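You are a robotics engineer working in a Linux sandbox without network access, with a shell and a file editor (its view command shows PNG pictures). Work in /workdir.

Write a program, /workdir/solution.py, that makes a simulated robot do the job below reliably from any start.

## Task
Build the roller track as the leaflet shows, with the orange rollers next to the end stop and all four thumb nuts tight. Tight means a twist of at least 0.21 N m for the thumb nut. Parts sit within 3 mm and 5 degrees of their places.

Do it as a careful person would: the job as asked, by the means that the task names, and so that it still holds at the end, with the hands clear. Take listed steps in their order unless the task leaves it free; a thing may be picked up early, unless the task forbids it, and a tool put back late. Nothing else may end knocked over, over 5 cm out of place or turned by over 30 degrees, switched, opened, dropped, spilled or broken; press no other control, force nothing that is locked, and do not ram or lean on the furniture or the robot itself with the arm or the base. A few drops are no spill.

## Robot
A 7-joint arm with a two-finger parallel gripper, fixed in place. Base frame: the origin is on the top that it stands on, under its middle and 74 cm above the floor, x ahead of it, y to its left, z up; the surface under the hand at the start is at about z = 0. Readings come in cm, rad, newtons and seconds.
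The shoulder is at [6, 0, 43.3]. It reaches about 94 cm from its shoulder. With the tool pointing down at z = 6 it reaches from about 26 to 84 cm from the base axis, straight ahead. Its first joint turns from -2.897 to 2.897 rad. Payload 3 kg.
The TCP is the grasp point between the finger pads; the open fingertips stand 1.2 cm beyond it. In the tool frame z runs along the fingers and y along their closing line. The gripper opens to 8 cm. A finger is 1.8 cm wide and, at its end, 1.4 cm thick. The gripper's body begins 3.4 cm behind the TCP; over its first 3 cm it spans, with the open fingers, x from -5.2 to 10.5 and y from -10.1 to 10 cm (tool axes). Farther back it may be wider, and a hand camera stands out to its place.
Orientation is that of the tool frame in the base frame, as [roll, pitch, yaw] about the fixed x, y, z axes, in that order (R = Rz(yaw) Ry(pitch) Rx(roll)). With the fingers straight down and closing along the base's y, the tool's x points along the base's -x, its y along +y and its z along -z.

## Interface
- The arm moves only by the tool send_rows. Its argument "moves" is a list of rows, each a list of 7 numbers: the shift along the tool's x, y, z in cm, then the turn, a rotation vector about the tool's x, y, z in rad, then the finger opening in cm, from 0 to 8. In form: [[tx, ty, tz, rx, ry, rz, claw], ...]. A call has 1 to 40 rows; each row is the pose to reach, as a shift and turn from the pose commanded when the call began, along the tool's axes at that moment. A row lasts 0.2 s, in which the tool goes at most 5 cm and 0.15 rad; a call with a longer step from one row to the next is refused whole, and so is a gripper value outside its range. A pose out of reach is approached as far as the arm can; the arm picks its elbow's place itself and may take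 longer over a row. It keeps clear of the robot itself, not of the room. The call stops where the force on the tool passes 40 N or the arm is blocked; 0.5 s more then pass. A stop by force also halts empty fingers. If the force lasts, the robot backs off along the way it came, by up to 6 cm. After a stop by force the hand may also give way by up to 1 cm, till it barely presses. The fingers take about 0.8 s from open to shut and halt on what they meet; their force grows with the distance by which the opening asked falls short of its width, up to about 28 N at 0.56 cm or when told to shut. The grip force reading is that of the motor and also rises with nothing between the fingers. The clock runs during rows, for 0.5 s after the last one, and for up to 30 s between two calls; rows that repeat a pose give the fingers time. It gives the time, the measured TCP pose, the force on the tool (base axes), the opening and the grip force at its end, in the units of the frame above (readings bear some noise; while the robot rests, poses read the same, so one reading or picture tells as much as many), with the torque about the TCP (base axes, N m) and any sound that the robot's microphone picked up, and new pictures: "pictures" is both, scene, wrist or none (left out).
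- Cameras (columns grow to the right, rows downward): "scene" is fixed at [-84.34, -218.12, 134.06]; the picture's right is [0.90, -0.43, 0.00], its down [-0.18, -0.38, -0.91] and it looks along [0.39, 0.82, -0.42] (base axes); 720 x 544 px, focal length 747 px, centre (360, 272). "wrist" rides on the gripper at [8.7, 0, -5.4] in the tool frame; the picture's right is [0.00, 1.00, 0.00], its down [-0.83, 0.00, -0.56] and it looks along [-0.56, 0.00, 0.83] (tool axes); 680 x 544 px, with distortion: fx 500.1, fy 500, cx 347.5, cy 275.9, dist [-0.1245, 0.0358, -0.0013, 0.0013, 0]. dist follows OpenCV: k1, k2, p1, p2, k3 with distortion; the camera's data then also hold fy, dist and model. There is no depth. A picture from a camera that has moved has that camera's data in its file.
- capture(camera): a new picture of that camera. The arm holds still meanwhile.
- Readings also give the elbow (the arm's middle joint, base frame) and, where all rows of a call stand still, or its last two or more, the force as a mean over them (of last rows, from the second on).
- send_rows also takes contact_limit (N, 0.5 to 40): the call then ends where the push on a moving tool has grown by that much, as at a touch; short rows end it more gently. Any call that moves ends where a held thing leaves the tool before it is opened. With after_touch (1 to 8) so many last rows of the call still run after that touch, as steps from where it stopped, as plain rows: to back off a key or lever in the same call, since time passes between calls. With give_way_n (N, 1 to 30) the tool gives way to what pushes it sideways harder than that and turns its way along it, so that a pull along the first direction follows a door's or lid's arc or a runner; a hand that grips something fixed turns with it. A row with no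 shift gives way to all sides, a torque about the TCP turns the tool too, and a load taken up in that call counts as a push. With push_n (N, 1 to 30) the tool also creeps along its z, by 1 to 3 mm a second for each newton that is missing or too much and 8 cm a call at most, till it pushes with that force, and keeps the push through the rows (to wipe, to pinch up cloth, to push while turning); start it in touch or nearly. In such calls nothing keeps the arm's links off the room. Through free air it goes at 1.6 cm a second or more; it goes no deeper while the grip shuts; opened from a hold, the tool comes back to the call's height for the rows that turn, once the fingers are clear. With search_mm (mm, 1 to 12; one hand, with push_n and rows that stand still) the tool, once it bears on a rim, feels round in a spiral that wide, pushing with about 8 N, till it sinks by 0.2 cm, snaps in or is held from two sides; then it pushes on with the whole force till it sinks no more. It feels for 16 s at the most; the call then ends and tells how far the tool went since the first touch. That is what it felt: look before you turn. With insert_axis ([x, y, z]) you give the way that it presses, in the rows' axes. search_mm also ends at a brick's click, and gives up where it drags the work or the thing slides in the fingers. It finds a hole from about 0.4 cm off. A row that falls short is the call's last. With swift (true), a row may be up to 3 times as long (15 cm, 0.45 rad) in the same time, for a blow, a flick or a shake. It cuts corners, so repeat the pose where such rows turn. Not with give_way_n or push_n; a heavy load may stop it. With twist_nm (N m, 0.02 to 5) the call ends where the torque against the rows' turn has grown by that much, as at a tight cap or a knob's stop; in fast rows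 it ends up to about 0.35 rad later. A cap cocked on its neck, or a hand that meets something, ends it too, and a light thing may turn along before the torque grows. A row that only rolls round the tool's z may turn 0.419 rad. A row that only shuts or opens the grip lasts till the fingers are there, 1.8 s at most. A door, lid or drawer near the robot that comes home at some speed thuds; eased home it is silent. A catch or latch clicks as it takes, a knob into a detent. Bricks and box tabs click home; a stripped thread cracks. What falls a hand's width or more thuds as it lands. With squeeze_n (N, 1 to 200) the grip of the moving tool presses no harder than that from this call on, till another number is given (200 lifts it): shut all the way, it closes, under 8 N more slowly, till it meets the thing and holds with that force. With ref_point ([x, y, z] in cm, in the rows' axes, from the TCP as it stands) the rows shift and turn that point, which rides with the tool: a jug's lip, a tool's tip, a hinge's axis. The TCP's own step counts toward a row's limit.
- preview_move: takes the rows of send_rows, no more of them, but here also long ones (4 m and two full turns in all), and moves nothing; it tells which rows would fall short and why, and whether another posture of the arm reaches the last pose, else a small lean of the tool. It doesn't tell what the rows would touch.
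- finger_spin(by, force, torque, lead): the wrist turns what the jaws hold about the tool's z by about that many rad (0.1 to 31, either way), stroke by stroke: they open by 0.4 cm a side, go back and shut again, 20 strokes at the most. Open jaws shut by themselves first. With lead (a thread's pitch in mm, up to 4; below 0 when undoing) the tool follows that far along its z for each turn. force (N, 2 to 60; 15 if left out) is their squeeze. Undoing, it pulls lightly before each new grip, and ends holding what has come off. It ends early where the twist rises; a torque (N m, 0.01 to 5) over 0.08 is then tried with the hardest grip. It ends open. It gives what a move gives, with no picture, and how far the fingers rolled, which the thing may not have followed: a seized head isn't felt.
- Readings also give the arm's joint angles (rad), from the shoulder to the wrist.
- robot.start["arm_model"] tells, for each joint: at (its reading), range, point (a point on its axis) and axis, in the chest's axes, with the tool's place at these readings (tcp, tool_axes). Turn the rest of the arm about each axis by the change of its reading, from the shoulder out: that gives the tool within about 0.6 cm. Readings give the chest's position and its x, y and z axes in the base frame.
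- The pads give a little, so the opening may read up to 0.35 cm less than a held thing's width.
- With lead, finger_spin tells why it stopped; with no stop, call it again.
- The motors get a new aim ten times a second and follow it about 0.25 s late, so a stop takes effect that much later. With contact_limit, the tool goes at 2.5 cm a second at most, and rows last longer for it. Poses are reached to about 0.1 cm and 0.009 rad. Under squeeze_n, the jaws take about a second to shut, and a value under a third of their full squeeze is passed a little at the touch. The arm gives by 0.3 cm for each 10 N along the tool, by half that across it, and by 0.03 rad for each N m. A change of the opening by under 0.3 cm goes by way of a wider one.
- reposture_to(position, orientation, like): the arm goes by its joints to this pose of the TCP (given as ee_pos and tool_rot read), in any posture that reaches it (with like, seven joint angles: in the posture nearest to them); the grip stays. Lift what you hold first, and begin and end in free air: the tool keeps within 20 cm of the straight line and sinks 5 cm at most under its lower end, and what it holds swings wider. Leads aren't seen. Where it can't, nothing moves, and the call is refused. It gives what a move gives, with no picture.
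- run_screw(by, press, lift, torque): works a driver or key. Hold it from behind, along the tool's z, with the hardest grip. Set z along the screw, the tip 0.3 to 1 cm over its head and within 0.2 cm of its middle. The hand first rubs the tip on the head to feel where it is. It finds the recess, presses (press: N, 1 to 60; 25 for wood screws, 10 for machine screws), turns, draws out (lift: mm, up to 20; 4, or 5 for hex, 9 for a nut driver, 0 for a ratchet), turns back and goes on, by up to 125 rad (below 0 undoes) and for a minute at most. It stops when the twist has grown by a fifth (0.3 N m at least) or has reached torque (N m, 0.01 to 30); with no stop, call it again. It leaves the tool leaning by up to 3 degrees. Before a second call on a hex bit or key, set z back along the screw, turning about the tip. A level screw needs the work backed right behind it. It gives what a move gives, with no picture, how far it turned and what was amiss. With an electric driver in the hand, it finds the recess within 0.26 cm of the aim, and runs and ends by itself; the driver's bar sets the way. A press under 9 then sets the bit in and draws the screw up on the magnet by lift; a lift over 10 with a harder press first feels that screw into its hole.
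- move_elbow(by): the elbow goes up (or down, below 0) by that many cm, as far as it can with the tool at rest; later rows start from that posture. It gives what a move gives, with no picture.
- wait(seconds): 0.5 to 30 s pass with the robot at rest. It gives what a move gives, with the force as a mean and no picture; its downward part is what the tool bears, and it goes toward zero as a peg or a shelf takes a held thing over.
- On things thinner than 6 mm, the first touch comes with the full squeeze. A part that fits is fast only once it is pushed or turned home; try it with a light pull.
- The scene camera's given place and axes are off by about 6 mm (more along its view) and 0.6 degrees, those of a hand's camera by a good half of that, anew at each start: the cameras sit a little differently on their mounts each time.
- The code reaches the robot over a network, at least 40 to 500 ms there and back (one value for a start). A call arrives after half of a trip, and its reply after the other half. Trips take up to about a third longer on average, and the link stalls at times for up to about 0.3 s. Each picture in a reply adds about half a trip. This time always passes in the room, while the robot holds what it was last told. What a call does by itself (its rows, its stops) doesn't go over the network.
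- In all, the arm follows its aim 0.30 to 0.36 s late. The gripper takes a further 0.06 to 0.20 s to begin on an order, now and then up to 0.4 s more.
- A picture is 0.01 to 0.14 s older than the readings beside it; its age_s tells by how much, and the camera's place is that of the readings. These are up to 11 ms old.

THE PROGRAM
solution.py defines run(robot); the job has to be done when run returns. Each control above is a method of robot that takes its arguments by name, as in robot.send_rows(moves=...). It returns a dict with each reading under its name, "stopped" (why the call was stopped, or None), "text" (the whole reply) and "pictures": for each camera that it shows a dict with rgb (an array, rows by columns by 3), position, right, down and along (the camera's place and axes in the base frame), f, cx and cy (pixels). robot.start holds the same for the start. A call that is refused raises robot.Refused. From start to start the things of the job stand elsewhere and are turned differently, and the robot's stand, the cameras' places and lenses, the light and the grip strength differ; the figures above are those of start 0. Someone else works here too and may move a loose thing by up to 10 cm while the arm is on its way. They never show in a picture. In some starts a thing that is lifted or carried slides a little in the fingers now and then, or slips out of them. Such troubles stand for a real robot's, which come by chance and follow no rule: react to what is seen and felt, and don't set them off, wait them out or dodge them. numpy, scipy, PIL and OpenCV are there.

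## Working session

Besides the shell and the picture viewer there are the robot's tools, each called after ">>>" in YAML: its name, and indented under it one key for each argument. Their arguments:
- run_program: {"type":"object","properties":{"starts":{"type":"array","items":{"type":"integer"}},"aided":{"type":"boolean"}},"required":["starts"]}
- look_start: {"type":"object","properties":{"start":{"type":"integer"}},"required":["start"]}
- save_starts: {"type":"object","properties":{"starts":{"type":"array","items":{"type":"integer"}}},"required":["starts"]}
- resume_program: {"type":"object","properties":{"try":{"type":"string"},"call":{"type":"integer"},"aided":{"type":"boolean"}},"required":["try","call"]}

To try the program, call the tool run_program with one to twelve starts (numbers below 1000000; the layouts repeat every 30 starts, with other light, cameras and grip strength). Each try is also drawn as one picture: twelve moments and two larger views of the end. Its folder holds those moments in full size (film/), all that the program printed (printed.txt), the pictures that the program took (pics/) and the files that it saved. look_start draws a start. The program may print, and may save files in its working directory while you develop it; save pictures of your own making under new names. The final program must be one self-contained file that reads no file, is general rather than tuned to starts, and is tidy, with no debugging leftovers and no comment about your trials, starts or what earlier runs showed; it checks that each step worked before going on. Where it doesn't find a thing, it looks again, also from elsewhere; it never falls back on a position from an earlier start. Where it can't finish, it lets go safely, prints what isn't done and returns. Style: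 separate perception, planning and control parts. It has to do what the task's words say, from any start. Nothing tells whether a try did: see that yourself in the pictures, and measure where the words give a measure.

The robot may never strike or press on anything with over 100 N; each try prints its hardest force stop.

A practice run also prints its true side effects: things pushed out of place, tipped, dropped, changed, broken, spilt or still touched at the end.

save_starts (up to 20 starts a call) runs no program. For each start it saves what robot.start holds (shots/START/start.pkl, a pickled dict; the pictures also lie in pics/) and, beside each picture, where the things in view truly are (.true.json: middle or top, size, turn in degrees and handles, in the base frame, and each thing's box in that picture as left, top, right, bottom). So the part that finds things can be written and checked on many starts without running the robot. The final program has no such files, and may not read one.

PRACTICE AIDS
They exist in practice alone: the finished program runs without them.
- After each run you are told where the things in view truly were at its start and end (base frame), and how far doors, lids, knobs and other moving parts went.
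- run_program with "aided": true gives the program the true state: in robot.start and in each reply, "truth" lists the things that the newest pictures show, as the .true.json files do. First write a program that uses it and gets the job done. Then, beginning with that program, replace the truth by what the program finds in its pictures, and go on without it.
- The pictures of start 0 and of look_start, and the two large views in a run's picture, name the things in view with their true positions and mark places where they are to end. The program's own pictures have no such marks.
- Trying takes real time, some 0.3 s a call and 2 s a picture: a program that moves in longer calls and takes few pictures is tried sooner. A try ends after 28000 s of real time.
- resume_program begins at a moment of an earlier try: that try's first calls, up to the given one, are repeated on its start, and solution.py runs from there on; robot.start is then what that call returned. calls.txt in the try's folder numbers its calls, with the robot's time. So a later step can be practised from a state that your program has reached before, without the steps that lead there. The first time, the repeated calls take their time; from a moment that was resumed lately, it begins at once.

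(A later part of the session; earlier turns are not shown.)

```bash
cd /workdir && cat src/40_plan.py src/50_arm.py
```

```text
# =============================================================================
# Planning: views, grips and pushes
# =============================================================================

CAMERA_PITCH = 0.598
LEAFLET_BACK, LEAFLET_TRAVEL = 13.7, 4.3
FIRST_TURN, LONGEST_STROKE = 2.5, 5.1


def aimed(turned, target, range_, mount):
    """The tool pose, turned like this, that has a target in the middle of the picture."""
    camera = turned @ mount
    return shift(*(target - range_ * camera[:3, 2] - camera[:3, 3])) @ turned


def viewpoints(target, range_, mount, base, yaws=(np.pi, 0.0, np.pi / 2, -np.pi / 2)):
    """Tool poses that put a target in the middle of the picture, the steepest views first."""
    outward = np.subtract(target, base[:3, 3]) * [1, 1, 0]
    axis = np.cross(outward / np.linalg.norm(outward), UP)
    for slant, yaw in itertools.product((0.0, 0.25, 0.5, -0.25), yaws):
        yield aimed(turn(*(slant * axis)) @ pointing_down(0, 0, 0, yaw) @ turn(y=CAMERA_PITCH), target, range_, mount)


@dataclass
class Grip:
    """The tool's pose on a part, the opening on the way there, and how little it is liked."""
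    pose: np.ndarray
    opening: float
    cost: float


def grip_on(thing, offset, height, yaw, pitch=0.0, roll=0.0):
    return thing.pose @ pointing_down(offset, 0, height, yaw) @ turn(y=pitch) @ turn(x=roll)


def roller_grips(roller):
    """Beside a close neighbour the opening is narrow, and the hand a little higher and aside."""
    return [Grip(grip_on(roller, 0, max(height, 1.6 + 2.5 * abs(roll) - roller.place[2]), yaw, roll=roll) @ shift(y=aside),
                 opening, 3 * abs(roll) + height + 0.1 * (opening < 4))
            for yaw in (np.pi, 0) for roll in (0, -0.12, 0.12, -0.25, 0.25, -0.4, 0.4) for height in (0.1, 0.35)
            for opening, aside in ((4.6, 0), (3.1, 0), (3.1, -0.1), (3.1, 0.1))]


def stop_grips(stop):
    return [Grip(grip_on(stop, 1.5 * np.cos(yaw), height, yaw), 2.6, height) for yaw in (np.pi, 0) for height in (1.1, 2.0)]


def bar_grips(bar):
    """The grip is off the middle, with the nearer hole in the camera's sight."""
    return [Grip(grip_on(bar, offset * np.cos(yaw), height, yaw, roll=roll), opening,
                 0.1 * abs(offset - 11.5) + 0.7 * (height - 0.7) + 3 * abs(roll) + 0.2 * (4.2 - opening))
            for offset in (11.5, 10, 13) for height in (0.7, 1.0, 1.25) for yaw in (np.pi, 0)
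            for roll in (0, -0.07, 0.07, -0.13, 0.13) for opening in (4.2, 3.0)]


def nut_grips(nut):
    """The pads take the nut between them, with the fingertips just above its lower face."""
    grips = []
    for yaw, pitch, height in itertools.product(np.radians(np.arange(0, 360, 15)),
                                                (0, -0.25, 0.25, -0.5, 0.5, -0.8, 0.8), (-0.5, -0.1)):
        tips = 0.5 * np.cos(pitch) + 0.9 * abs(np.sin(pitch))
        pose = grip_on(nut, 0, height + tips, yaw, pitch) @ shift(z=0.5 - FINGERTIP)
        grips += [Grip(pose, opening, 3 * abs(pitch) + height + 0.2 * (5 - opening)) for opening in (5.0, 3.5)]
    return grips


GRIPS = {STEEL_ROLLER: roller_grips, ORANGE_ROLLER: roller_grips, STOP: stop_grips, BAR: bar_grips, NUT: nut_grips}


def in_hand(tool, pose):
    """A part's pose in the tool's axes once the pads have centred it and squared it up."""
    held = inverse(tool) @ pose
    across = np.array([0.0, np.copysign(1.0, held[1, 1]), 0.0])
    up = held[:3, 2] * [1, 0, 1]
    up /= np.linalg.norm(up)
    held[:3, :3] = np.c_[np.cross(across, up), across, up]
    held[1, 3] = 0.0
    return held


def release_opening(kind):
    return kind.width + (0.45 if kind in ROLLERS else 0.9)


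def way_in(seat, goal, tool):
    """The poses of a part from just above its seat to a little below it."""
    top, bottom = raised(goal, seat.entry + 0.5), raised(goal, -0.3)
    poses = [top, *straight_path(top, bottom, 0.13)]
    if seat.kind is STOP and seat.built_in:
        # One corner goes in first, well clear of the slot's end; that end then guides the other corner in.
        corner = shift(-STOP_SIZE[0] / 2, 0, -STOP.height / 2)
        top, *corners = [goal @ corner @ shift(inward, 0, seat.entry - depth) @ turn(y=-tilt) @ inverse(corner)
                         for inward, depth, tilt in ((0.3, -0.5, 0.05), (0.3, 0.5, 0.05), (-0.11, 0.6, 0.05),
                                                     (-0.11, 0.8, 0.0), (0.0, 1.2, 0.0))]
        poses = [top, *along(top, [*corners, bottom], 0.13)]
    if seat.kind is BAR and seat.built_in:
        # The bar sways about the stud next to the hand, so that its other hole finds its stud too.
        stud = min((goal @ shift(side * STUD_ALONG) for side in (-1, 1)), key=lambda pose: distance(pose, tool))
        poses[4:20] = [stud @ turn(z=0.008 * np.sin(k * np.pi / 4)) @ inverse(stud) @ pose
                       for k, pose in enumerate(poses[4:20], 1)]
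    return poses


@dataclass
class Transfer:
    """How a part gets from where it lies to a seat."""
    thing: Thing
    grip: Grip
    approach: Route
    lift: list
    seat: Seat


@dataclass
class Drag:
    """How a part is drawn over the table by the tips of the shut fingers."""
    thing: Thing
    approach: Route
    touch: np.ndarray
    end: np.ndarray


class Planner:
    """Plans from the arm's present posture, on the bench as it is known."""

    def __init__(self, kinematics, bench, joints, pose):
        self.kinematics, self.bench, self.joints, self.pose = kinematics, bench, joints, pose

    def router(self, solids, without=None):
        return Router(self.kinematics, Space(self.bench.obstacles(without)), solids, self.bench.out_of_reach)

    def route(self, goal, solids, then=()):
        return self.router(solids).route(self.joints, self.pose, goal, then)

    def grips(self, thing, margin=TIGHT, standing_for=None):
        """The grips on a part that touch nothing else, the best first."""
        space, result = Space(self.bench.obstacles(standing_for or thing)), []
        grips = GRIPS[thing.kind](thing)
        for opening in {grip.opening for grip in grips}:
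            chosen = [grip for grip in grips if grip.opening == opening]
            poses = [grip.pose for grip in chosen]
            fits = Space(thing.solids).room(poses, PALM) > TIGHT
            rooms = np.minimum(space.room(poses, PALM), space.room([raised(pose, 0.3) for pose in poses], fingers(opening)))
            fits &= space.room(poses, fingers(opening)) > TIGHT
            for grip, room in zip(itertools.compress(chosen, fits), rooms[fits]):
                if room > margin:
                    grip.cost += max(0.0, 0.6 - room) + 0.03 * np.linalg.norm(step_between(self.pose, grip.pose)[3:])
                    result.append(grip)
        return sorted(result, key=lambda grip: grip.cost)

    def goals(self, seat, held, without=None, margin=0.25):
        """The poses of a held part on its seat that leave room for the hand and that the arm reaches."""
        space, solids = Space(self.bench.obstacles(without)), hand(release_opening(seat.kind))
        poses = [seat.pose @ turn(z=2 * np.pi * k / seat.kind.symmetry) for k in range(seat.kind.symmetry)]
        for pose in sorted(poses, key=lambda pose: np.linalg.norm(step_between(self.pose, pose @ inverse(held))[3:])):
            tool = pose @ inverse(held)
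            if seat.built_in and tool[2, 2] > -0.98:
                return
            if (space.room([raised(tool, rise) for rise in (0.1, 1, 2, 3, 4)], solids).min() > margin
                    and self.kinematics.postures(tool, self.joints)):
                yield pose

    def carry(self, seat, goal, held, joints, start, without=None):
        """The route of a held part to just above its seat."""
        tool = goal @ inverse(held)
        above = raised(tool, seat.entry + 0.9)
        then = [tool, tool @ turn(z=FIRST_TURN)] if seat.kind is NUT and seat.built_in else [tool]
        solids = hand(seat.kind.width) + placed(held, seat.kind.solids)
        return self.router(solids, without).route(joints, start, above, then)

    def transfer(self, things, seats):
        """The best way to bring one of the parts to one of the seats, or None."""
        options = sorted(((thing, grip) for thing in things for grip in self.grips(thing)), key=lambda pair: pair[1].cost)
        effort = 0
        for thing, grip in options:
            held = in_hand(grip.pose, thing.pose)
            targets = list(itertools.islice(((seat, goal) for seat in seats for goal in self.goals(seat, held, thing)), 6))
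            if not targets or not self.kinematics.postures(grip.pose, self.joints):
                continue
            lift = self._lift(thing, grip, held)
            for approach, joints in self._approaches(grip.pose, hand(grip.opening), lift, thing) if lift else []:
                for seat, goal in targets:
                    if self.carry(seat, goal, held, joints, lift[-1], thing):
                        return Transfer(thing, grip, approach, lift, seat)
                    effort += 4
            effort += bool(lift)
            if effort > 100:
                break
        return None

    def _lift(self, thing, grip, held):
        """Corners that take a part up and, where something is above it, out from under that."""
        router = self.router(hand(thing.kind.width) + placed(held, thing.kind.solids), thing)
        free = raised(grip.pose, 3.2 if thing.kind is STOP else 1.2)
        outward = self.kinematics.base[:3, 0]
        for aside in [NOTHING, -4 * grip.pose[:3, 2], *(amount * outward for amount in (2, 4, 7))]:
            corners = [shift(*aside) @ free, shift(*(aside + 7 * UP)) @ free]
            if router.clear(free, corners, TIGHT):
                return [free, corners[0], raised(corners[0], 2.0)]
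        return None

    def _approaches(self, touch, solids, then, thing):
        """Routes to a pose to look from before the hand goes down, each with the posture at the end of then."""
        router = self.router(solids)
        for rise in (8.0, 5.5):
            hover = touch @ shift(z=-rise)
            if self.router(solids, thing).clear(hover, [touch], TIGHT):
                for route in router.routes(self.joints, self.pose, hover, [touch, *then]):
                    yield route, router.follow(route.joints, hover, [touch, *then])

    def _can_be_taken(self, thing, standing_for, seats):
        """Whether a part that lay like this would have a comfortable grip."""
        for grip in self.grips(thing, 0.35, standing_for)[:12]:
            held = in_hand(grip.pose, thing.pose)
            if (any(True for seat in seats for _ in self.goals(seat, held, standing_for))
                    and all(self.kinematics.postures(grip.pose @ shift(z=-rise), self.joints) for rise in (0, 5.5))):
                return True
        return False

    def _parking(self, nut):
        """Free places on the table, past the ends of the bars, where a nut is easy to take."""
        poses = [level(x, side * y, LOOKS[NUT].usual_height) for x in (-14, -17, -20) for side in (-1, 1) for y in range(26, 50, 3)]
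        rooms = Space(self.bench.obstacles(nut)).room([raised(pose, 3.2) for pose in poses], [box(NOTHING, (2, 2, 0))])
        others = Space(self.bench.parts(nut) + self.bench.fixtures).room(poses, [box(NOTHING, (5, 5, 1), 0.5)])
        reaches = np.linalg.norm([pose[:2, 3] - apply(self.kinematics.base, self.kinematics.points[0])[:2] for pose in poses], axis=1)
        free = itertools.compress(poses, (rooms > 2.9) & (others > 1.5) & (reaches > 36) & (reaches < 68))
        return [Seat("parking place", NUT, pose, 0.3, built_in=False)
                for pose in sorted(free, key=lambda pose: distance(pose, nut.pose))[:4]]

    def rescue(self, things, seats=()):
        """A way to get one of the parts out of an awkward place: a nut is parked; else a nut or a bar is dragged."""
        for nut in (thing for thing in things if thing.kind is NUT):
            parking = self._parking(nut)
            transfer = self.transfer([nut], parking)
            if transfer:
                return transfer
            seats = [*seats, *parking[:1]]
        return self._drag([thing for thing in things if thing.kind in (NUT, BAR)], seats)

    def _drag(self, things, seats):
        """The shortest drag after which one of the parts can be taken, or None."""
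        steps = [np.array([x, y, 0.0]) for x in (0, -1, 1, -2, 2, -3, 3, -4.5, 4.5, -6, 6, 8) for y in range(-18, 19, 3) if x or y]
        for step, thing in itertools.product(sorted(steps, key=np.linalg.norm), things):
            moved = Thing(thing.kind, shift(*step) @ thing.pose)
            way = [raised(pose, 0.35) for pose in straight_path(thing.pose, moved.pose)]
            rooms = Space(self.bench.obstacles(thing)).room([raised(thing.pose, 0.35), *way], thing.kind.solids)
            if rooms.min() >= min(rooms[0] - 0.02, 0.3) and self._can_be_taken(moved, thing, seats):
                drag = self._press(thing, step)
                if drag:
                    return drag
        return None

    def _press(self, thing, step):
        """Where and how the fingertips can press on a part for the whole of a drag."""
        offsets = (0, -4, 4, -8, 8, -11, 11, -14, 14, -18, 18) if thing.kind is BAR else (0,)
        options = []
        for offset, yaw, pitch in itertools.product(offsets, np.arange(8) * np.pi / 4, (0, -0.3, 0.3, -0.55, 0.55)):
            edge_of_tips = shift(0.9 * np.sign(pitch), 0, -FINGERTIP)
            touch = grip_on(thing, offset, thing.kind.height / 2, yaw, pitch) @ edge_of_tips
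            options.append((0.05 * abs(offset) + 2 * abs(pitch), touch))
        poses = np.array([touch for _, touch in options])
        space = Space(self.bench.obstacles(thing))
        rooms = np.min([space.room(shift(*(share * step)) @ poses, hand(0.0)) for share in np.linspace(0, 1, 6)], 0)
        rooms = np.minimum(rooms, Space(thing.solids).room(poses, PALM))
        for _, touch in sorted(itertools.compress(options, rooms > 0.4), key=lambda option: option[0])[:30]:
            end = shift(*step) @ touch
            for approach, _ in self._approaches(touch, hand(0.0), [end, end @ shift(z=-4)], thing):
                return Drag(thing, approach, touch, end)
        return None

    def leaflet_push(self):
        """Tool poses before and after a push with both fingertips that leaves room for the hand on the far rail."""
        leaflet = self.bench.leaflet
        skew = abs(np.sin(heading(leaflet.pose)))
        if leaflet.place[0] - STUD_ALONG * skew > LEAFLET_BACK - 0.4:
            return None
        height = 7.2
        touch = (level(leaflet.place[0] + height * LEAFLET_RUN / LEAFLET_HEIGHT, leaflet.place[1], height)
                 @ pointing_down(0, 0, 0, np.pi) @ turn(y=-0.35) @ shift(0.9, 0, -FINGERTIP))
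        travel = np.clip(LEAFLET_BACK + 0.3 - leaflet.place[0], 0.5, LEAFLET_TRAVEL)
        return shift(x=-1.5) @ touch, shift(x=travel) @ touch

    def stroke(self, nut, most):
        """How far the tool can roll about a nut, up to the given angle in its direction."""
        router, joints, angle = self.router(hand(release_opening(NUT)), nut), self.joints, 0.0
        while abs(angle) < abs(most):
            here, angle = self.pose @ turn(z=angle), angle + np.copysign(0.3, most)
            there = self.pose @ turn(z=angle)
            joints = router.follow(joints, here, [there]) if router.clear(here, [there], TIGHT) else None
            if joints is None or self.kinematics.slack(joints) < min(0.15, self.kinematics.slack(self.joints) - 0.03):
                return angle - np.copysign(0.3, most)
        return angle




# =============================================================================
# Control: moving the arm
# =============================================================================

class Slipped(Trouble):
    """The held part has left the fingers."""


class OutOfReach(Trouble):
    def __init__(self, pose):
        super().__init__("the arm does not reach a pose")
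        self.pose = pose


def pose_of(reply):
    pose = shift(*reply["ee_pos"])
    pose[:3, :3] = Rotation.from_euler("xyz", reply["tool_rot"]).as_matrix()
    return pose


def eased_path(first, second, stride, swing):
    """Poses along a straight way that begins and ends at half speed."""
    step = step_between(first, second)
    count = int(np.ceil(max(np.linalg.norm(step[:3]) / stride, np.linalg.norm(step[3:]) / swing, 1)))
    return [first @ nudge(step * min(k + 0.5, count) / count) for k in range(count + 1)]


class Arm:
    """The robot's controls in track coordinates. Every call checks that a held part is still there."""
    MOST_ROWS = 40

    def __init__(self, robot, calibration):
        self.robot, self.calibration, self.state = robot, calibration, robot.start
        self.mount = inverse(pose_of(self.state)) @ camera_pose(self.state["pictures"]["wrist"])
        self.opening, self.load = 8.0, None
        self._command = pose_of(self.state)

    @property
    def base(self):
        return self.calibration.base @ shift(*self.calibration.tool_offset)

    @property
    def pose(self):
        return self.base @ pose_of(self.state)

    @property
    def aim(self):
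        """The pose that the robot's rows count from: what it was last told, corrected by the readings."""
        return self.base @ self._command

    @property
    def joints(self):
        return np.array(self.state["joint angles"])

    @property
    def gap(self):
        return self.state["finger_gap"]

    @property
    def twist(self):
        """The torque with which the tool turns something about its own z axis."""
        return -float(np.dot(self.state["torque"], pose_of(self.state)[:3, 2]))

    def _call(self, control, aim, **arguments):
        """Runs a control that should end at the aim, and tells whether it was stopped."""
        try:
            self.state = control(**arguments)
        except self.robot.Refused as refusal:
            raise OutOfReach(aim) from refusal
        stopped = bool(self.state["stopped"])
        lag = step_between(aim, self.pose)
        followed = not stopped and "push_n" not in arguments and is_small(lag, 0.3, 0.03)
        self._command = inverse(self.base) @ aim @ nudge(lag * (0.5 if followed else 1.0))
        if self.load and (self.gap < 0.6 * self.load.width - 0.1 or "left the tool" in self.state["text"]):
            kind, self.load = self.load, None
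            raise Slipped(f"the {kind.name} slipped out of the fingers")
        return stopped

    def _send(self, steps, **options):
        rows = [[*map(float, step), float(self.opening)] for step in steps]
        return self._call(self.robot.send_rows, self.aim @ nudge(steps[-1]), moves=rows, **options)

    def through(self, poses, **options):
        """Moves through poses that lie a row apart, and tells whether that was stopped."""
        for first in range(0, len(poses), self.MOST_ROWS):
            if self._send([step_between(self.aim, pose) for pose in poses[first:first + self.MOST_ROWS]], **options):
                return True
        return False

    def move(self, goal):
        """Goes straight to a pose through free air."""
        if is_small(step_between(self.aim, goal), 0.02, 0.002):
            return
        pace = 0.7 if self.load else 1.0
        stopped = self.through(eased_path(self.aim, goal, 3.5 * pace, 0.13 * pace))
        if stopped or not is_small(step_between(self.pose, goal), 0.8, 0.05):
            raise OutOfReach(goal)

    def swing(self, goal, posture):
        told = inverse(self.base) @ goal
        if self._call(self.robot.reposture_to, goal, position=told[:3, 3].tolist(), like=posture.tolist(),
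                      orientation=Rotation.from_matrix(told[:3, :3]).as_euler("xyz").tolist()):
            raise OutOfReach(goal)

    def travel(self, route, opening=None):
        """Takes a route; an empty hand ends with the given opening, and is no wider on the way."""
        if not self.load:
            self.open_to(min(opening, self.opening))
        for leg in route.legs:
            if leg.posture is None:
                self.move(leg.pose)
            else:
                self.swing(leg.pose, leg.posture)
        if not self.load:
            self.open_to(opening)

    def settle(self, goal):
        """Goes to a pose, and takes out what the readings show of an error."""
        self.move(goal)
        for _ in range(3):
            if is_small(step_between(self.pose, goal), 0.09, 0.006):
                return
            self.through([goal])
        if not is_small(step_between(self.pose, goal), 0.3, 0.025):
            raise OutOfReach(goal)

    def retreat(self, length):
        """Draws the tool back along its own axis, as far as that goes."""
        self.through(eased_path(self.aim, self.aim @ shift(z=-length), 2.0, 0.1))

    def creep(self, poses, limit):
        """Goes slowly through some poses, and tells whether a touch ended that."""
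        return self.through(poses, contact_limit=limit)

    def rub(self, corners, push, stride):
        """Moves through some corners while the tool keeps pushing along its z axis."""
        return self.through(along(self.aim, corners, stride), push_n=push)

    def feel_for_hole(self):
        return self._send([np.zeros(6)] * 5, push_n=8.0, search_mm=4.0)

    def roll(self, angle, pace=0.32, lead=0.0, **options):
        """Turns about the tool's z axis, going forward by the lead for each whole turn."""
        angles = np.linspace(0, angle, int(np.ceil(abs(angle) / pace)) + 1)[1:]
        return self._send([np.array([0, 0, lead * share / (2 * np.pi), 0, 0, share]) for share in angles], **options)

    def rest(self):
        self._call(self.robot.wait, self.aim, seconds=0.5)

    def open_to(self, opening):
        self.load = None
        for _ in range(2):
            if abs(opening - self.opening) > 0.01 or abs(opening - self.gap) > 0.3:
                self.opening = opening
                self._send([np.zeros(6)])

    def grip(self, kind, squeeze=200.0):
        """Shuts the fingers, and tells whether they hold something as wide as this kind of part."""
        self.opening = 0.0
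        self._send([np.zeros(6)] * 2, squeeze_n=squeeze)
        self.load = kind if -0.4 < self.gap - kind.width < 0.3 else None
        return self.load is not None

    def look(self):
        picture = self.robot.capture(camera="wrist")["pictures"]["wrist"]
        return View(picture, pose_of(self.state), self.gap, self.calibration)
```

```bash
cd /workdir && cat src/55_scout.py src/60_job.py
```

```text
# =============================================================================
# Control: getting about and looking round
# =============================================================================

OVERVIEW = [(-6, -42), (-6, -21), (-6, 0), (-6, 21), (-6, 42), (-22, 42)]
CLOSER_VIEW = [*[(2, y) for y in range(-45, 50, 15)], *[(-17, y) for y in range(45, -50, -15)],
               (-32, -40), (-32, 35), (-32, 52), (-12, 56)]


class Scout:
    """Takes the camera round, and keeps the bench up to date with what it shows."""

    def __init__(self, arm, kinematics, bench):
        self.arm, self.kinematics, self.bench = arm, kinematics, bench

    def planner(self):
        self.kinematics.base = self.arm.base
        return Planner(self.kinematics, self.bench, self.arm.joints, self.arm.aim)

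    def travel(self, plan, opening=None):
        """Takes the route that plan(planner) gives, or a new one where the arm falls short; tells whether it arrived."""
        for _ in range(4):
            route = plan(self.planner())
            if route is None:
                break
            try:
                self.arm.travel(route, opening)
                return True
            except OutOfReach as trouble:
                self.bench.out_of_reach.append(trouble.pose)
        return False

    def go(self, goal, opening, then=()):
        """Brings the empty hand to a pose, and tells whether it arrived."""
        return self.travel(lambda planner: planner.route(goal, hand(opening), then), opening)

    def look_from(self, poses):
        """A list with the view from the first of the poses that can be reached; else an empty one."""
        return [self.arm.look()] if any(self.go(pose, 8.0) for pose in poses) else []

    def look_at(self, places, range_):
        return [view for place in places
                for view in self.look_from(viewpoints(np.r_[place, 0][:3], range_, self.arm.mount, self.arm.base))]

    def survey(self):
        """Finds the frame, and then everything round it."""
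        self._find_frame()
        views = self.look_at(OVERVIEW, 46)
        frame = fit(FRAME, np.eye(4), views, (1, 1, 0, 0, 0, 0.03), 14)
        self.bench.calibration.base = inverse(frame.pose) @ self.bench.calibration.base
        self.bench.ends = table_ends(views)
        self.find_leaflet()
        self.bench.surveyed = True
        for end, yaw in itertools.product((1, -1), np.pi * np.array([0.5, 1.0, 1.5, 0.0])):
            views += self.look_from([pointing_down(0, end * 17.5, 14, yaw)])
        if calibrate(views) < 0.5:
            raise Trouble("the frame does not look as it should")
        self.bench.seats = seats_in_order(slot_end(views))
        self.find_leaflet()
        for kind in LOOKS:
            self._note(kind, views)
        self.search()

    def _find_frame(self):
        self.arm.retreat(max(0.0, 42 - self.arm.aim[2, 3]))
        views = []
        for place in ((38, 0), (32, -28), (32, 28), (52, 0), (10, -42), (10, 42)):
            views += self.look_at([place], 60)
            frame = spot_frame(views) if views else None
            if frame is not None:
                self.bench.calibration.base = inverse(frame)
                self.bench.out_of_reach.clear()
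                return
        raise Trouble("the blue frame is nowhere to be seen")

    def find_leaflet(self):
        views = []
        for y, range_, slant in ((0, 42, 0.2), (0, 52, 0.35), (-12, 42, 0.2), (12, 42, 0.2)):
            pose = aimed(pointing_down(0, 0, 0, np.pi) @ turn(y=slant), np.array([14, y, 8]), range_, self.arm.mount)
            views += self.look_from([pose])
            leaflet = find_leaflet(views, FRAME.solids) if views else None
            if leaflet:
                self.bench.leaflet = leaflet
                return
        raise Trouble("the leaflet is nowhere to be seen")

    def _note(self, kind, views, askew=False):
        """Adds the parts of a kind that the views show and that were missing."""
        bench = self.bench
        if views and bench.missing(kind):
            known = [*bench.loose, *bench.built.values()]
            found = [thing for thing in find(kind, views, bench.blockers(), askew) if not any(map(thing.meets, known))]
            for thing in found[:bench.missing(kind)]:
                bench.add(thing)

    def search(self, near=None):
        """Looks for the missing parts: first round a place, then all over the table."""
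        rounds = [(OVERVIEW, 50), (CLOSER_VIEW, 33)]
        if near is not None:
            rounds = [([near[:2] + step for step in ((0, 0), (0, -9), (0, 9))], 38), *rounds]
        for places, range_ in rounds:
            if any(map(self.bench.missing, LOOKS)):
                views = self.look_at(places, range_)
                for askew, kind in itertools.product((False, True), LOOKS):
                    self._note(kind, views, askew)

    def look_again(self, thing):
        """Corrects a part's pose by a new picture, and tells whether it was there."""
        found = refit(thing, [self.arm.look()], self.bench.blockers(thing))
        if found:
            thing.pose = found.pose
        return found is not None

    def look_at_held(self, kind, held):
        """A part's pose in the tool's axes, as a new picture shows it."""
        for _ in range(2):
            found = find_held(kind, held, self.arm.look(), self.bench.blockers())
            if found is not None:
                return found
            self.arm.rest()
        raise Trouble(f"the {kind.name} has slid too far in the fingers")

    def confirms(self, seat, views):
        """Whether the part on a seat is seen to sit as it should, in these views or else from elsewhere."""
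        thing = self.bench.built[seat]
        for range_ in (None, 26, 34):
            views = self.look_at([thing.place], range_) if range_ else views
            found = refit(thing, views, self.bench.blockers(thing), extra_leeway=ASKEW / 2)
            if found and seat.holds(found.pose):
                return True
        return False

    def inspect(self):
        """Looks over what has been built, and returns the seats whose parts do not sit as they should."""
        views = self.look_at([(0, y, RAIL_TOP) for y in (-15, 0, 15)], 30) if self.bench.built else []
        return [seat for seat in self.bench.built if not self.confirms(seat, views)]


# =============================================================================
# Control: handling the parts
# =============================================================================

TIGHT_TWIST = 0.28  # N m; above the 0.21 that is asked for by more than the readings' noise
TIGHTENING_STEP = 0.09
TURNING_HEIGHT = RAIL_TOP + BAR.height + FINGERTIP + 0.35
TRIAL_OFFSETS = ((0, 0), (0, 0), (0.13, 0), (-0.13, 0), (0, 0.12), (0, -0.12))


class Lost(Trouble):
    """A part is not where it was thought to be."""

    def __init__(self, thing):
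        super().__init__(f"the {thing.kind.name} is not where it was")
        self.thing = thing


class Hands:
    """Takes, sets down, drags and turns single parts."""

    def __init__(self, arm, scout, bench):
        self.arm, self.scout, self.bench = arm, scout, bench
        self.held, self.origin = np.eye(4), None

    @property
    def part(self):
        """The pose of the held part."""
        return self.arm.pose @ self.held

    def _correction(self, thing):
        """How a part lies now against how it was thought to, by a look from close by."""
        before = thing.pose
        if not self.scout.look_again(thing):
            raise Lost(thing)
        if not is_small(step_between(before, thing.pose), 0.7, 0.06):
            raise Trouble(f"the {thing.kind.name} has moved")
        return thing.pose @ inverse(before)

    def _look_at_held(self):
        self.held = self.scout.look_at_held(self.arm.load, self.held)

    def take(self, transfer):
        arm, thing = self.arm, transfer.thing
        arm.travel(transfer.approach, transfer.grip.opening)
        correction = self._correction(thing)
        grip = correction @ transfer.grip.pose
        arm.settle(grip @ shift(z=-(FINGERTIP + thing.kind.height / 2 + 0.4)))
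        arm.creep(straight_path(arm.aim, grip, 0.35), 8.0)
        if distance(arm.pose, grip) > 0.4:
            raise OutOfReach(transfer.grip.pose)
        if not arm.grip(thing.kind):
            arm.open_to(transfer.grip.opening)
            raise Lost(thing)
        self.held = in_hand(arm.pose, thing.pose)
        self.origin = Seat("place it came from", thing.kind, self.part, transfer.lift[0][2, 3] - grip[2, 3], False)
        self.bench.loose.remove(thing)
        for corner in transfer.lift:
            arm.move(correction @ corner)
        self._look_at_held()

    def carry(self, seat):
        """Brings the held part to just above a seat, and returns the pose that it is to have there; or None."""
        for goal in itertools.islice(self.scout.planner().goals(seat, self.held, margin=-0.15), 6):
            if self.scout.travel(lambda planner: planner.carry(seat, goal, self.held, planner.joints, planner.pose)):
                return goal
        return None

    def _lower(self, poses, limit=6.0):
        """Takes the held part slowly through some poses until it bears, and tells whether it is about down."""
        tools = [pose @ inverse(self.held) for pose in poses]
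        self.arm.settle(tools[0])
        self.arm.creep(tools[1:], limit)
        return self.part[2, 3] < poses[-1][2, 3] + 0.55

    def _ease_in(self, seat, goal):
        """Eases a part that has caught to and fro under a light push, and lowers it further if it then sinks."""
        arm = self.arm
        arm.rub([shift(*(0.18 * side * goal[:3, axis])) @ arm.aim for axis in (1, 0) for side in (-1, 1, 0)], 3.5, 0.08)
        if self.part[2, 3] < goal[2, 3] + seat.entry - 0.5:
            bottom = level(*self.part[:2, 3], goal[2, 3] - 0.3, heading(goal))
            arm.creep(straight_path(arm.aim, bottom @ inverse(self.held), 0.13), 6.0)

    def insert(self, seat, goal):
        """Lowers the held part onto its seat; where it catches, it is lifted and tried afresh."""
        arm = self.arm
        for offset in TRIAL_OFFSETS:
            self._look_at_held()
            if seat.built_in and abs(self.held[2, 0]) > 0.15:
                raise Trouble(f"the {seat.kind.name} has tipped in the fingers")
            if not self._lower(way_in(seat, goal @ shift(*offset), arm.aim)) and seat.kind is not STOP:
                self._ease_in(seat, goal)
            self._look_at_held()
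            if seat.holds(self.part):
                return
            arm.move(raised(arm.aim, goal[2, 3] + seat.entry + 0.9 - self.part[2, 3] + 8 * abs(self.part[2, 0])))
        raise Trouble(f"the {seat.kind.name} does not go onto its seat")

    def bring(self, transfer):
        """Takes a part and sets it on a seat, where it is noted and still held."""
        seat = transfer.seat
        self.take(transfer)
        goal = self.carry(seat)
        if goal is None:
            raise OutOfReach(transfer.grip.pose)
        if seat.kind is NUT and seat.built_in:
            self.start_nut(seat, goal)
        else:
            self.insert(seat, goal)
        thing, self.origin = Thing(seat.kind, goal), None
        self.bench.add(thing)
        return thing

    def let_go(self):
        arm = self.arm
        arm.open_to(release_opening(arm.load) if arm.load else max(arm.opening, min(arm.gap + 0.5, 8.0)))
        arm.retreat(6.0)

    def _put_back(self):
        """Sets the held part down where it came from, and tells whether there was a way."""
        goal = self.carry(self.origin)
        if goal is None:
            return False
        with suppress(Trouble):
            self._look_at_held()
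        self._lower(way_in(self.origin, goal, self.arm.aim), 12.0)
        self.bench.loose.append(Thing(self.origin.kind, goal))
        return True

    def free(self):
        """Puts a carried part back where it came from or, failing that, down where it is; then draws back."""
        arm = self.arm
        with suppress(Trouble):
            if arm.load and self.origin and self._put_back():
                self.origin = None
        with suppress(Trouble):
            if arm.load and self.origin:
                arm.creep(straight_path(arm.aim, raised(arm.aim, FINGERTIP - arm.aim[2, 3]), 0.3), 4.0)
        self.let_go()

    def start_nut(self, seat, goal):
        """Sets the held nut on its stud and turns it, until a light pull shows that the thread has taken."""
        arm = self.arm
        for _ in range(4):
            self._look_at_held()
            arm.settle(raised(goal, seat.entry + 0.4) @ inverse(self.held))
            arm.feel_for_hole()
            if self.part[2, 3] < goal[2, 3] + seat.entry - 0.22:
                axis = shift(*self.part[:3, 3])
                arm.through([axis @ turn(z=-angle) @ inverse(axis) @ arm.aim
                             for angle in np.linspace(0, FIRST_TURN, 19)[1:]], push_n=3.0)
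                if arm.creep(straight_path(arm.aim, raised(arm.aim, 0.6), 0.06), 7.0):
                    return
            arm.move(raised(goal, seat.entry + 1.0) @ inverse(self.held))
        raise Trouble("the thumb nut does not go onto its stud")

    def _regrip_nut(self, seat, nut):
        """Turns the open hand back as far as it can go and grips the nut; returns how far it can then turn."""
        arm = self.arm
        arm.open_to(release_opening(NUT))
        arm.move(pointing_down(*seat.pose[:2, 3], TURNING_HEIGHT, heading(arm.aim)))
        back = self.scout.planner().stroke(nut, -LONGEST_STROKE)
        if back:
            arm.roll(back)
        arm.settle(pointing_down(*seat.pose[:2, 3], TURNING_HEIGHT, heading(arm.aim)))
        if not arm.grip(NUT, 28.0):
            raise Trouble("the thumb nut is not on its stud")
        stroke = self.scout.planner().stroke(nut, LONGEST_STROKE)
        if stroke < 0.5:
            raise Trouble("the hand has no room to turn the thumb nut")
        return stroke

    def tighten_nut(self, seat, nut):
        """Runs a nut down in long strokes and, once it is snug, in small steps until the twist is enough."""
        arm, turned, snug = self.arm, 0.0, False
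        if not arm.load:
            poses = [pointing_down(*nut.place[:2], TURNING_HEIGHT, yaw) for yaw in np.pi * np.array([1.0, 0.5, 1.5, 0.0])]
            if not any(self.scout.go(raised(pose, 3.0), release_opening(NUT), [pose]) for pose in poses):
                raise Trouble("the hand cannot get at the thumb nut")
        while turned < 2.5 * 2 * np.pi * seat.entry / THREAD_PITCH:
            stroke = self._regrip_nut(seat, nut)
            turned += stroke
            if not snug:
                snug = arm.roll(stroke, 0.25, THREAD_PITCH, twist_nm=0.2) or arm.twist > 0.12
                continue
            twists = [0.0]
            for _ in range(min(20, int(stroke / TIGHTENING_STEP))):
                arm.roll(TIGHTENING_STEP)
                twists.append(arm.twist)
                if min(twists[-2:]) > TIGHT_TWIST or twists[-1] > TIGHT_TWIST + 0.07:
                    return
            snug = max(twists[-8:]) > 0.12
        raise Trouble("the thumb nut does not get tight")

    def drag(self, drag):
        """Draws a part over the table, and notes where it should be then."""
        arm, thing = self.arm, drag.thing
        arm.travel(drag.approach, 0.0)
        correction = self._correction(thing)
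        touch, step = correction @ drag.touch, drag.end[:3, 3] - drag.touch[:3, 3]
        try:
            arm.settle(touch @ shift(z=-0.7))
        except OutOfReach as trouble:
            raise OutOfReach(drag.touch) from trouble
        if not arm.creep(straight_path(arm.aim, touch @ shift(z=0.6), 0.12), 5.0):
            raise Lost(thing)
        arm.rub([shift(*step) @ arm.aim], 9.0, 0.6)
        thing.pose = shift(*step) @ thing.pose
        arm.retreat(4.0)

    def push_leaflet(self):
        """Slides the leaflet back a little, where it leaves no room for the hand over the far rail."""
        push = self.scout.planner().leaflet_push()
        if push and not self.scout.go(push[0], 8.0, push[1:]):
            raise OutOfReach(push[0])
        self.bench.leaflet_pushed = True
        if push:
            self.arm.creep(straight_path(*push, 0.25), 15.0)
            self.arm.move(push[0])
            self.scout.find_leaflet()


# =============================================================================
# The job
# =============================================================================

TRIES = 12  # for each seat


class Job:
    def __init__(self, robot):
        self.bench = Bench(Calibration())
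        self.arm = Arm(robot, self.bench.calibration)
        self.scout = Scout(self.arm, Kinematics(robot.start), self.bench)
        self.hands = Hands(self.arm, self.scout, self.bench)

    def build(self):
        """Fills the seats in their order, and looks over the work before it is covered and at the end."""
        self.scout.survey()
        tries = dict.fromkeys(self.bench.seats, TRIES)
        for kinds in ((*ROLLERS, STOP), (*ROLLERS, STOP, BAR, NUT)):
            while seats := [seat for seat in self.bench.open_seats() if seat.kind in kinds]:
                tries[seats[0]] -= 1
                if tries[seats[0]] < 0:
                    raise Trouble(f"the {seats[0].name} could not be fitted")
                self._try(seats[0])
                if seats[-1] in self.bench.built:
                    self._reopen(self.scout.inspect())

    def _try(self, seat):
        """Takes one step towards filling a seat, and sets things right after trouble."""
        try:
            self._advance(seat)
        except Trouble as trouble:
            print(f"Trouble with the {seat.name}: {trouble}.")
            if isinstance(trouble, OutOfReach):
                self.bench.out_of_reach.append(trouble.pose)
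            if isinstance(trouble, Lost):
                self.bench.loose.remove(trouble.thing)
            self.hands.free()
            self.scout.search(trouble.thing.place if isinstance(trouble, Lost) else self.hands.part[:3, 3])
            if isinstance(trouble, Slipped):
                self._reopen(self.scout.inspect())

    def _reopen(self, seats):
        """Takes parts that do not sit right for loose ones again, and looks how they lie."""
        for seat in seats:
            print(f"The {seat.name} does not sit right.")
            del self.bench.built[seat]
        for seat in seats:
            self.scout.search(seat.pose[:3, 3])

    def _advance(self, seat):
        """Does the next thing that a seat needs: fits a part, or first brings one to where it can be taken."""
        bench, hands, planner = self.bench, self.hands, self.scout.planner()
        things = bench.of_kind(seat.kind)
        if not things:
            raise Trouble(f"no {seat.kind.name} is to be seen")
        if seat.kind is BAR and not bench.leaflet_pushed:
            return hands.push_leaflet()
        for thing in filter(seat.has_caught, things):
            return self._finish(seat, thing)
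        buried = [nut for nut in bench.of_kind(NUT) if seat.kind in ROLLERS and in_frame(nut.place)]
        strays = [thing for thing in things if in_frame(thing.place)]
        step = (planner.rescue(buried) or planner.transfer(strays, [seat]) or planner.transfer(things, [seat])
                or planner.rescue(things, [seat]))
        if isinstance(step, Transfer):
            thing = hands.bring(step)
            return self._finish(seat, thing) if step.seat is seat else hands.let_go()
        if step is None:
            bench.out_of_reach.clear()
            raise Trouble(f"the hand cannot get at a {seat.kind.name}")
        hands.drag(step)
        bench.loose.remove(step.thing)
        return self.scout.search(step.thing.place)

    def _finish(self, seat, thing):
        """Tightens a part on its seat if it is a nut, lets go of it and checks how it sits."""
        if seat.kind is NUT:
            self.hands.tighten_nut(seat, thing)
        self.hands.let_go()
        self.bench.loose.remove(thing)
        self.bench.built[seat] = thing
        self.bench.out_of_reach.clear()
        if not self.scout.confirms(seat, [self.arm.look()]):
            self._reopen([seat])


def run(robot):
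    job = Job(robot)
    try:
        job.build()
    except Trouble as trouble:
        undone = ", ".join(seat.name for seat in job.bench.open_seats()) or "the whole track"
        print(f"Stopped, as {trouble}. Not done: {undone}.")
    else:
        print("The roller track is built.")
```

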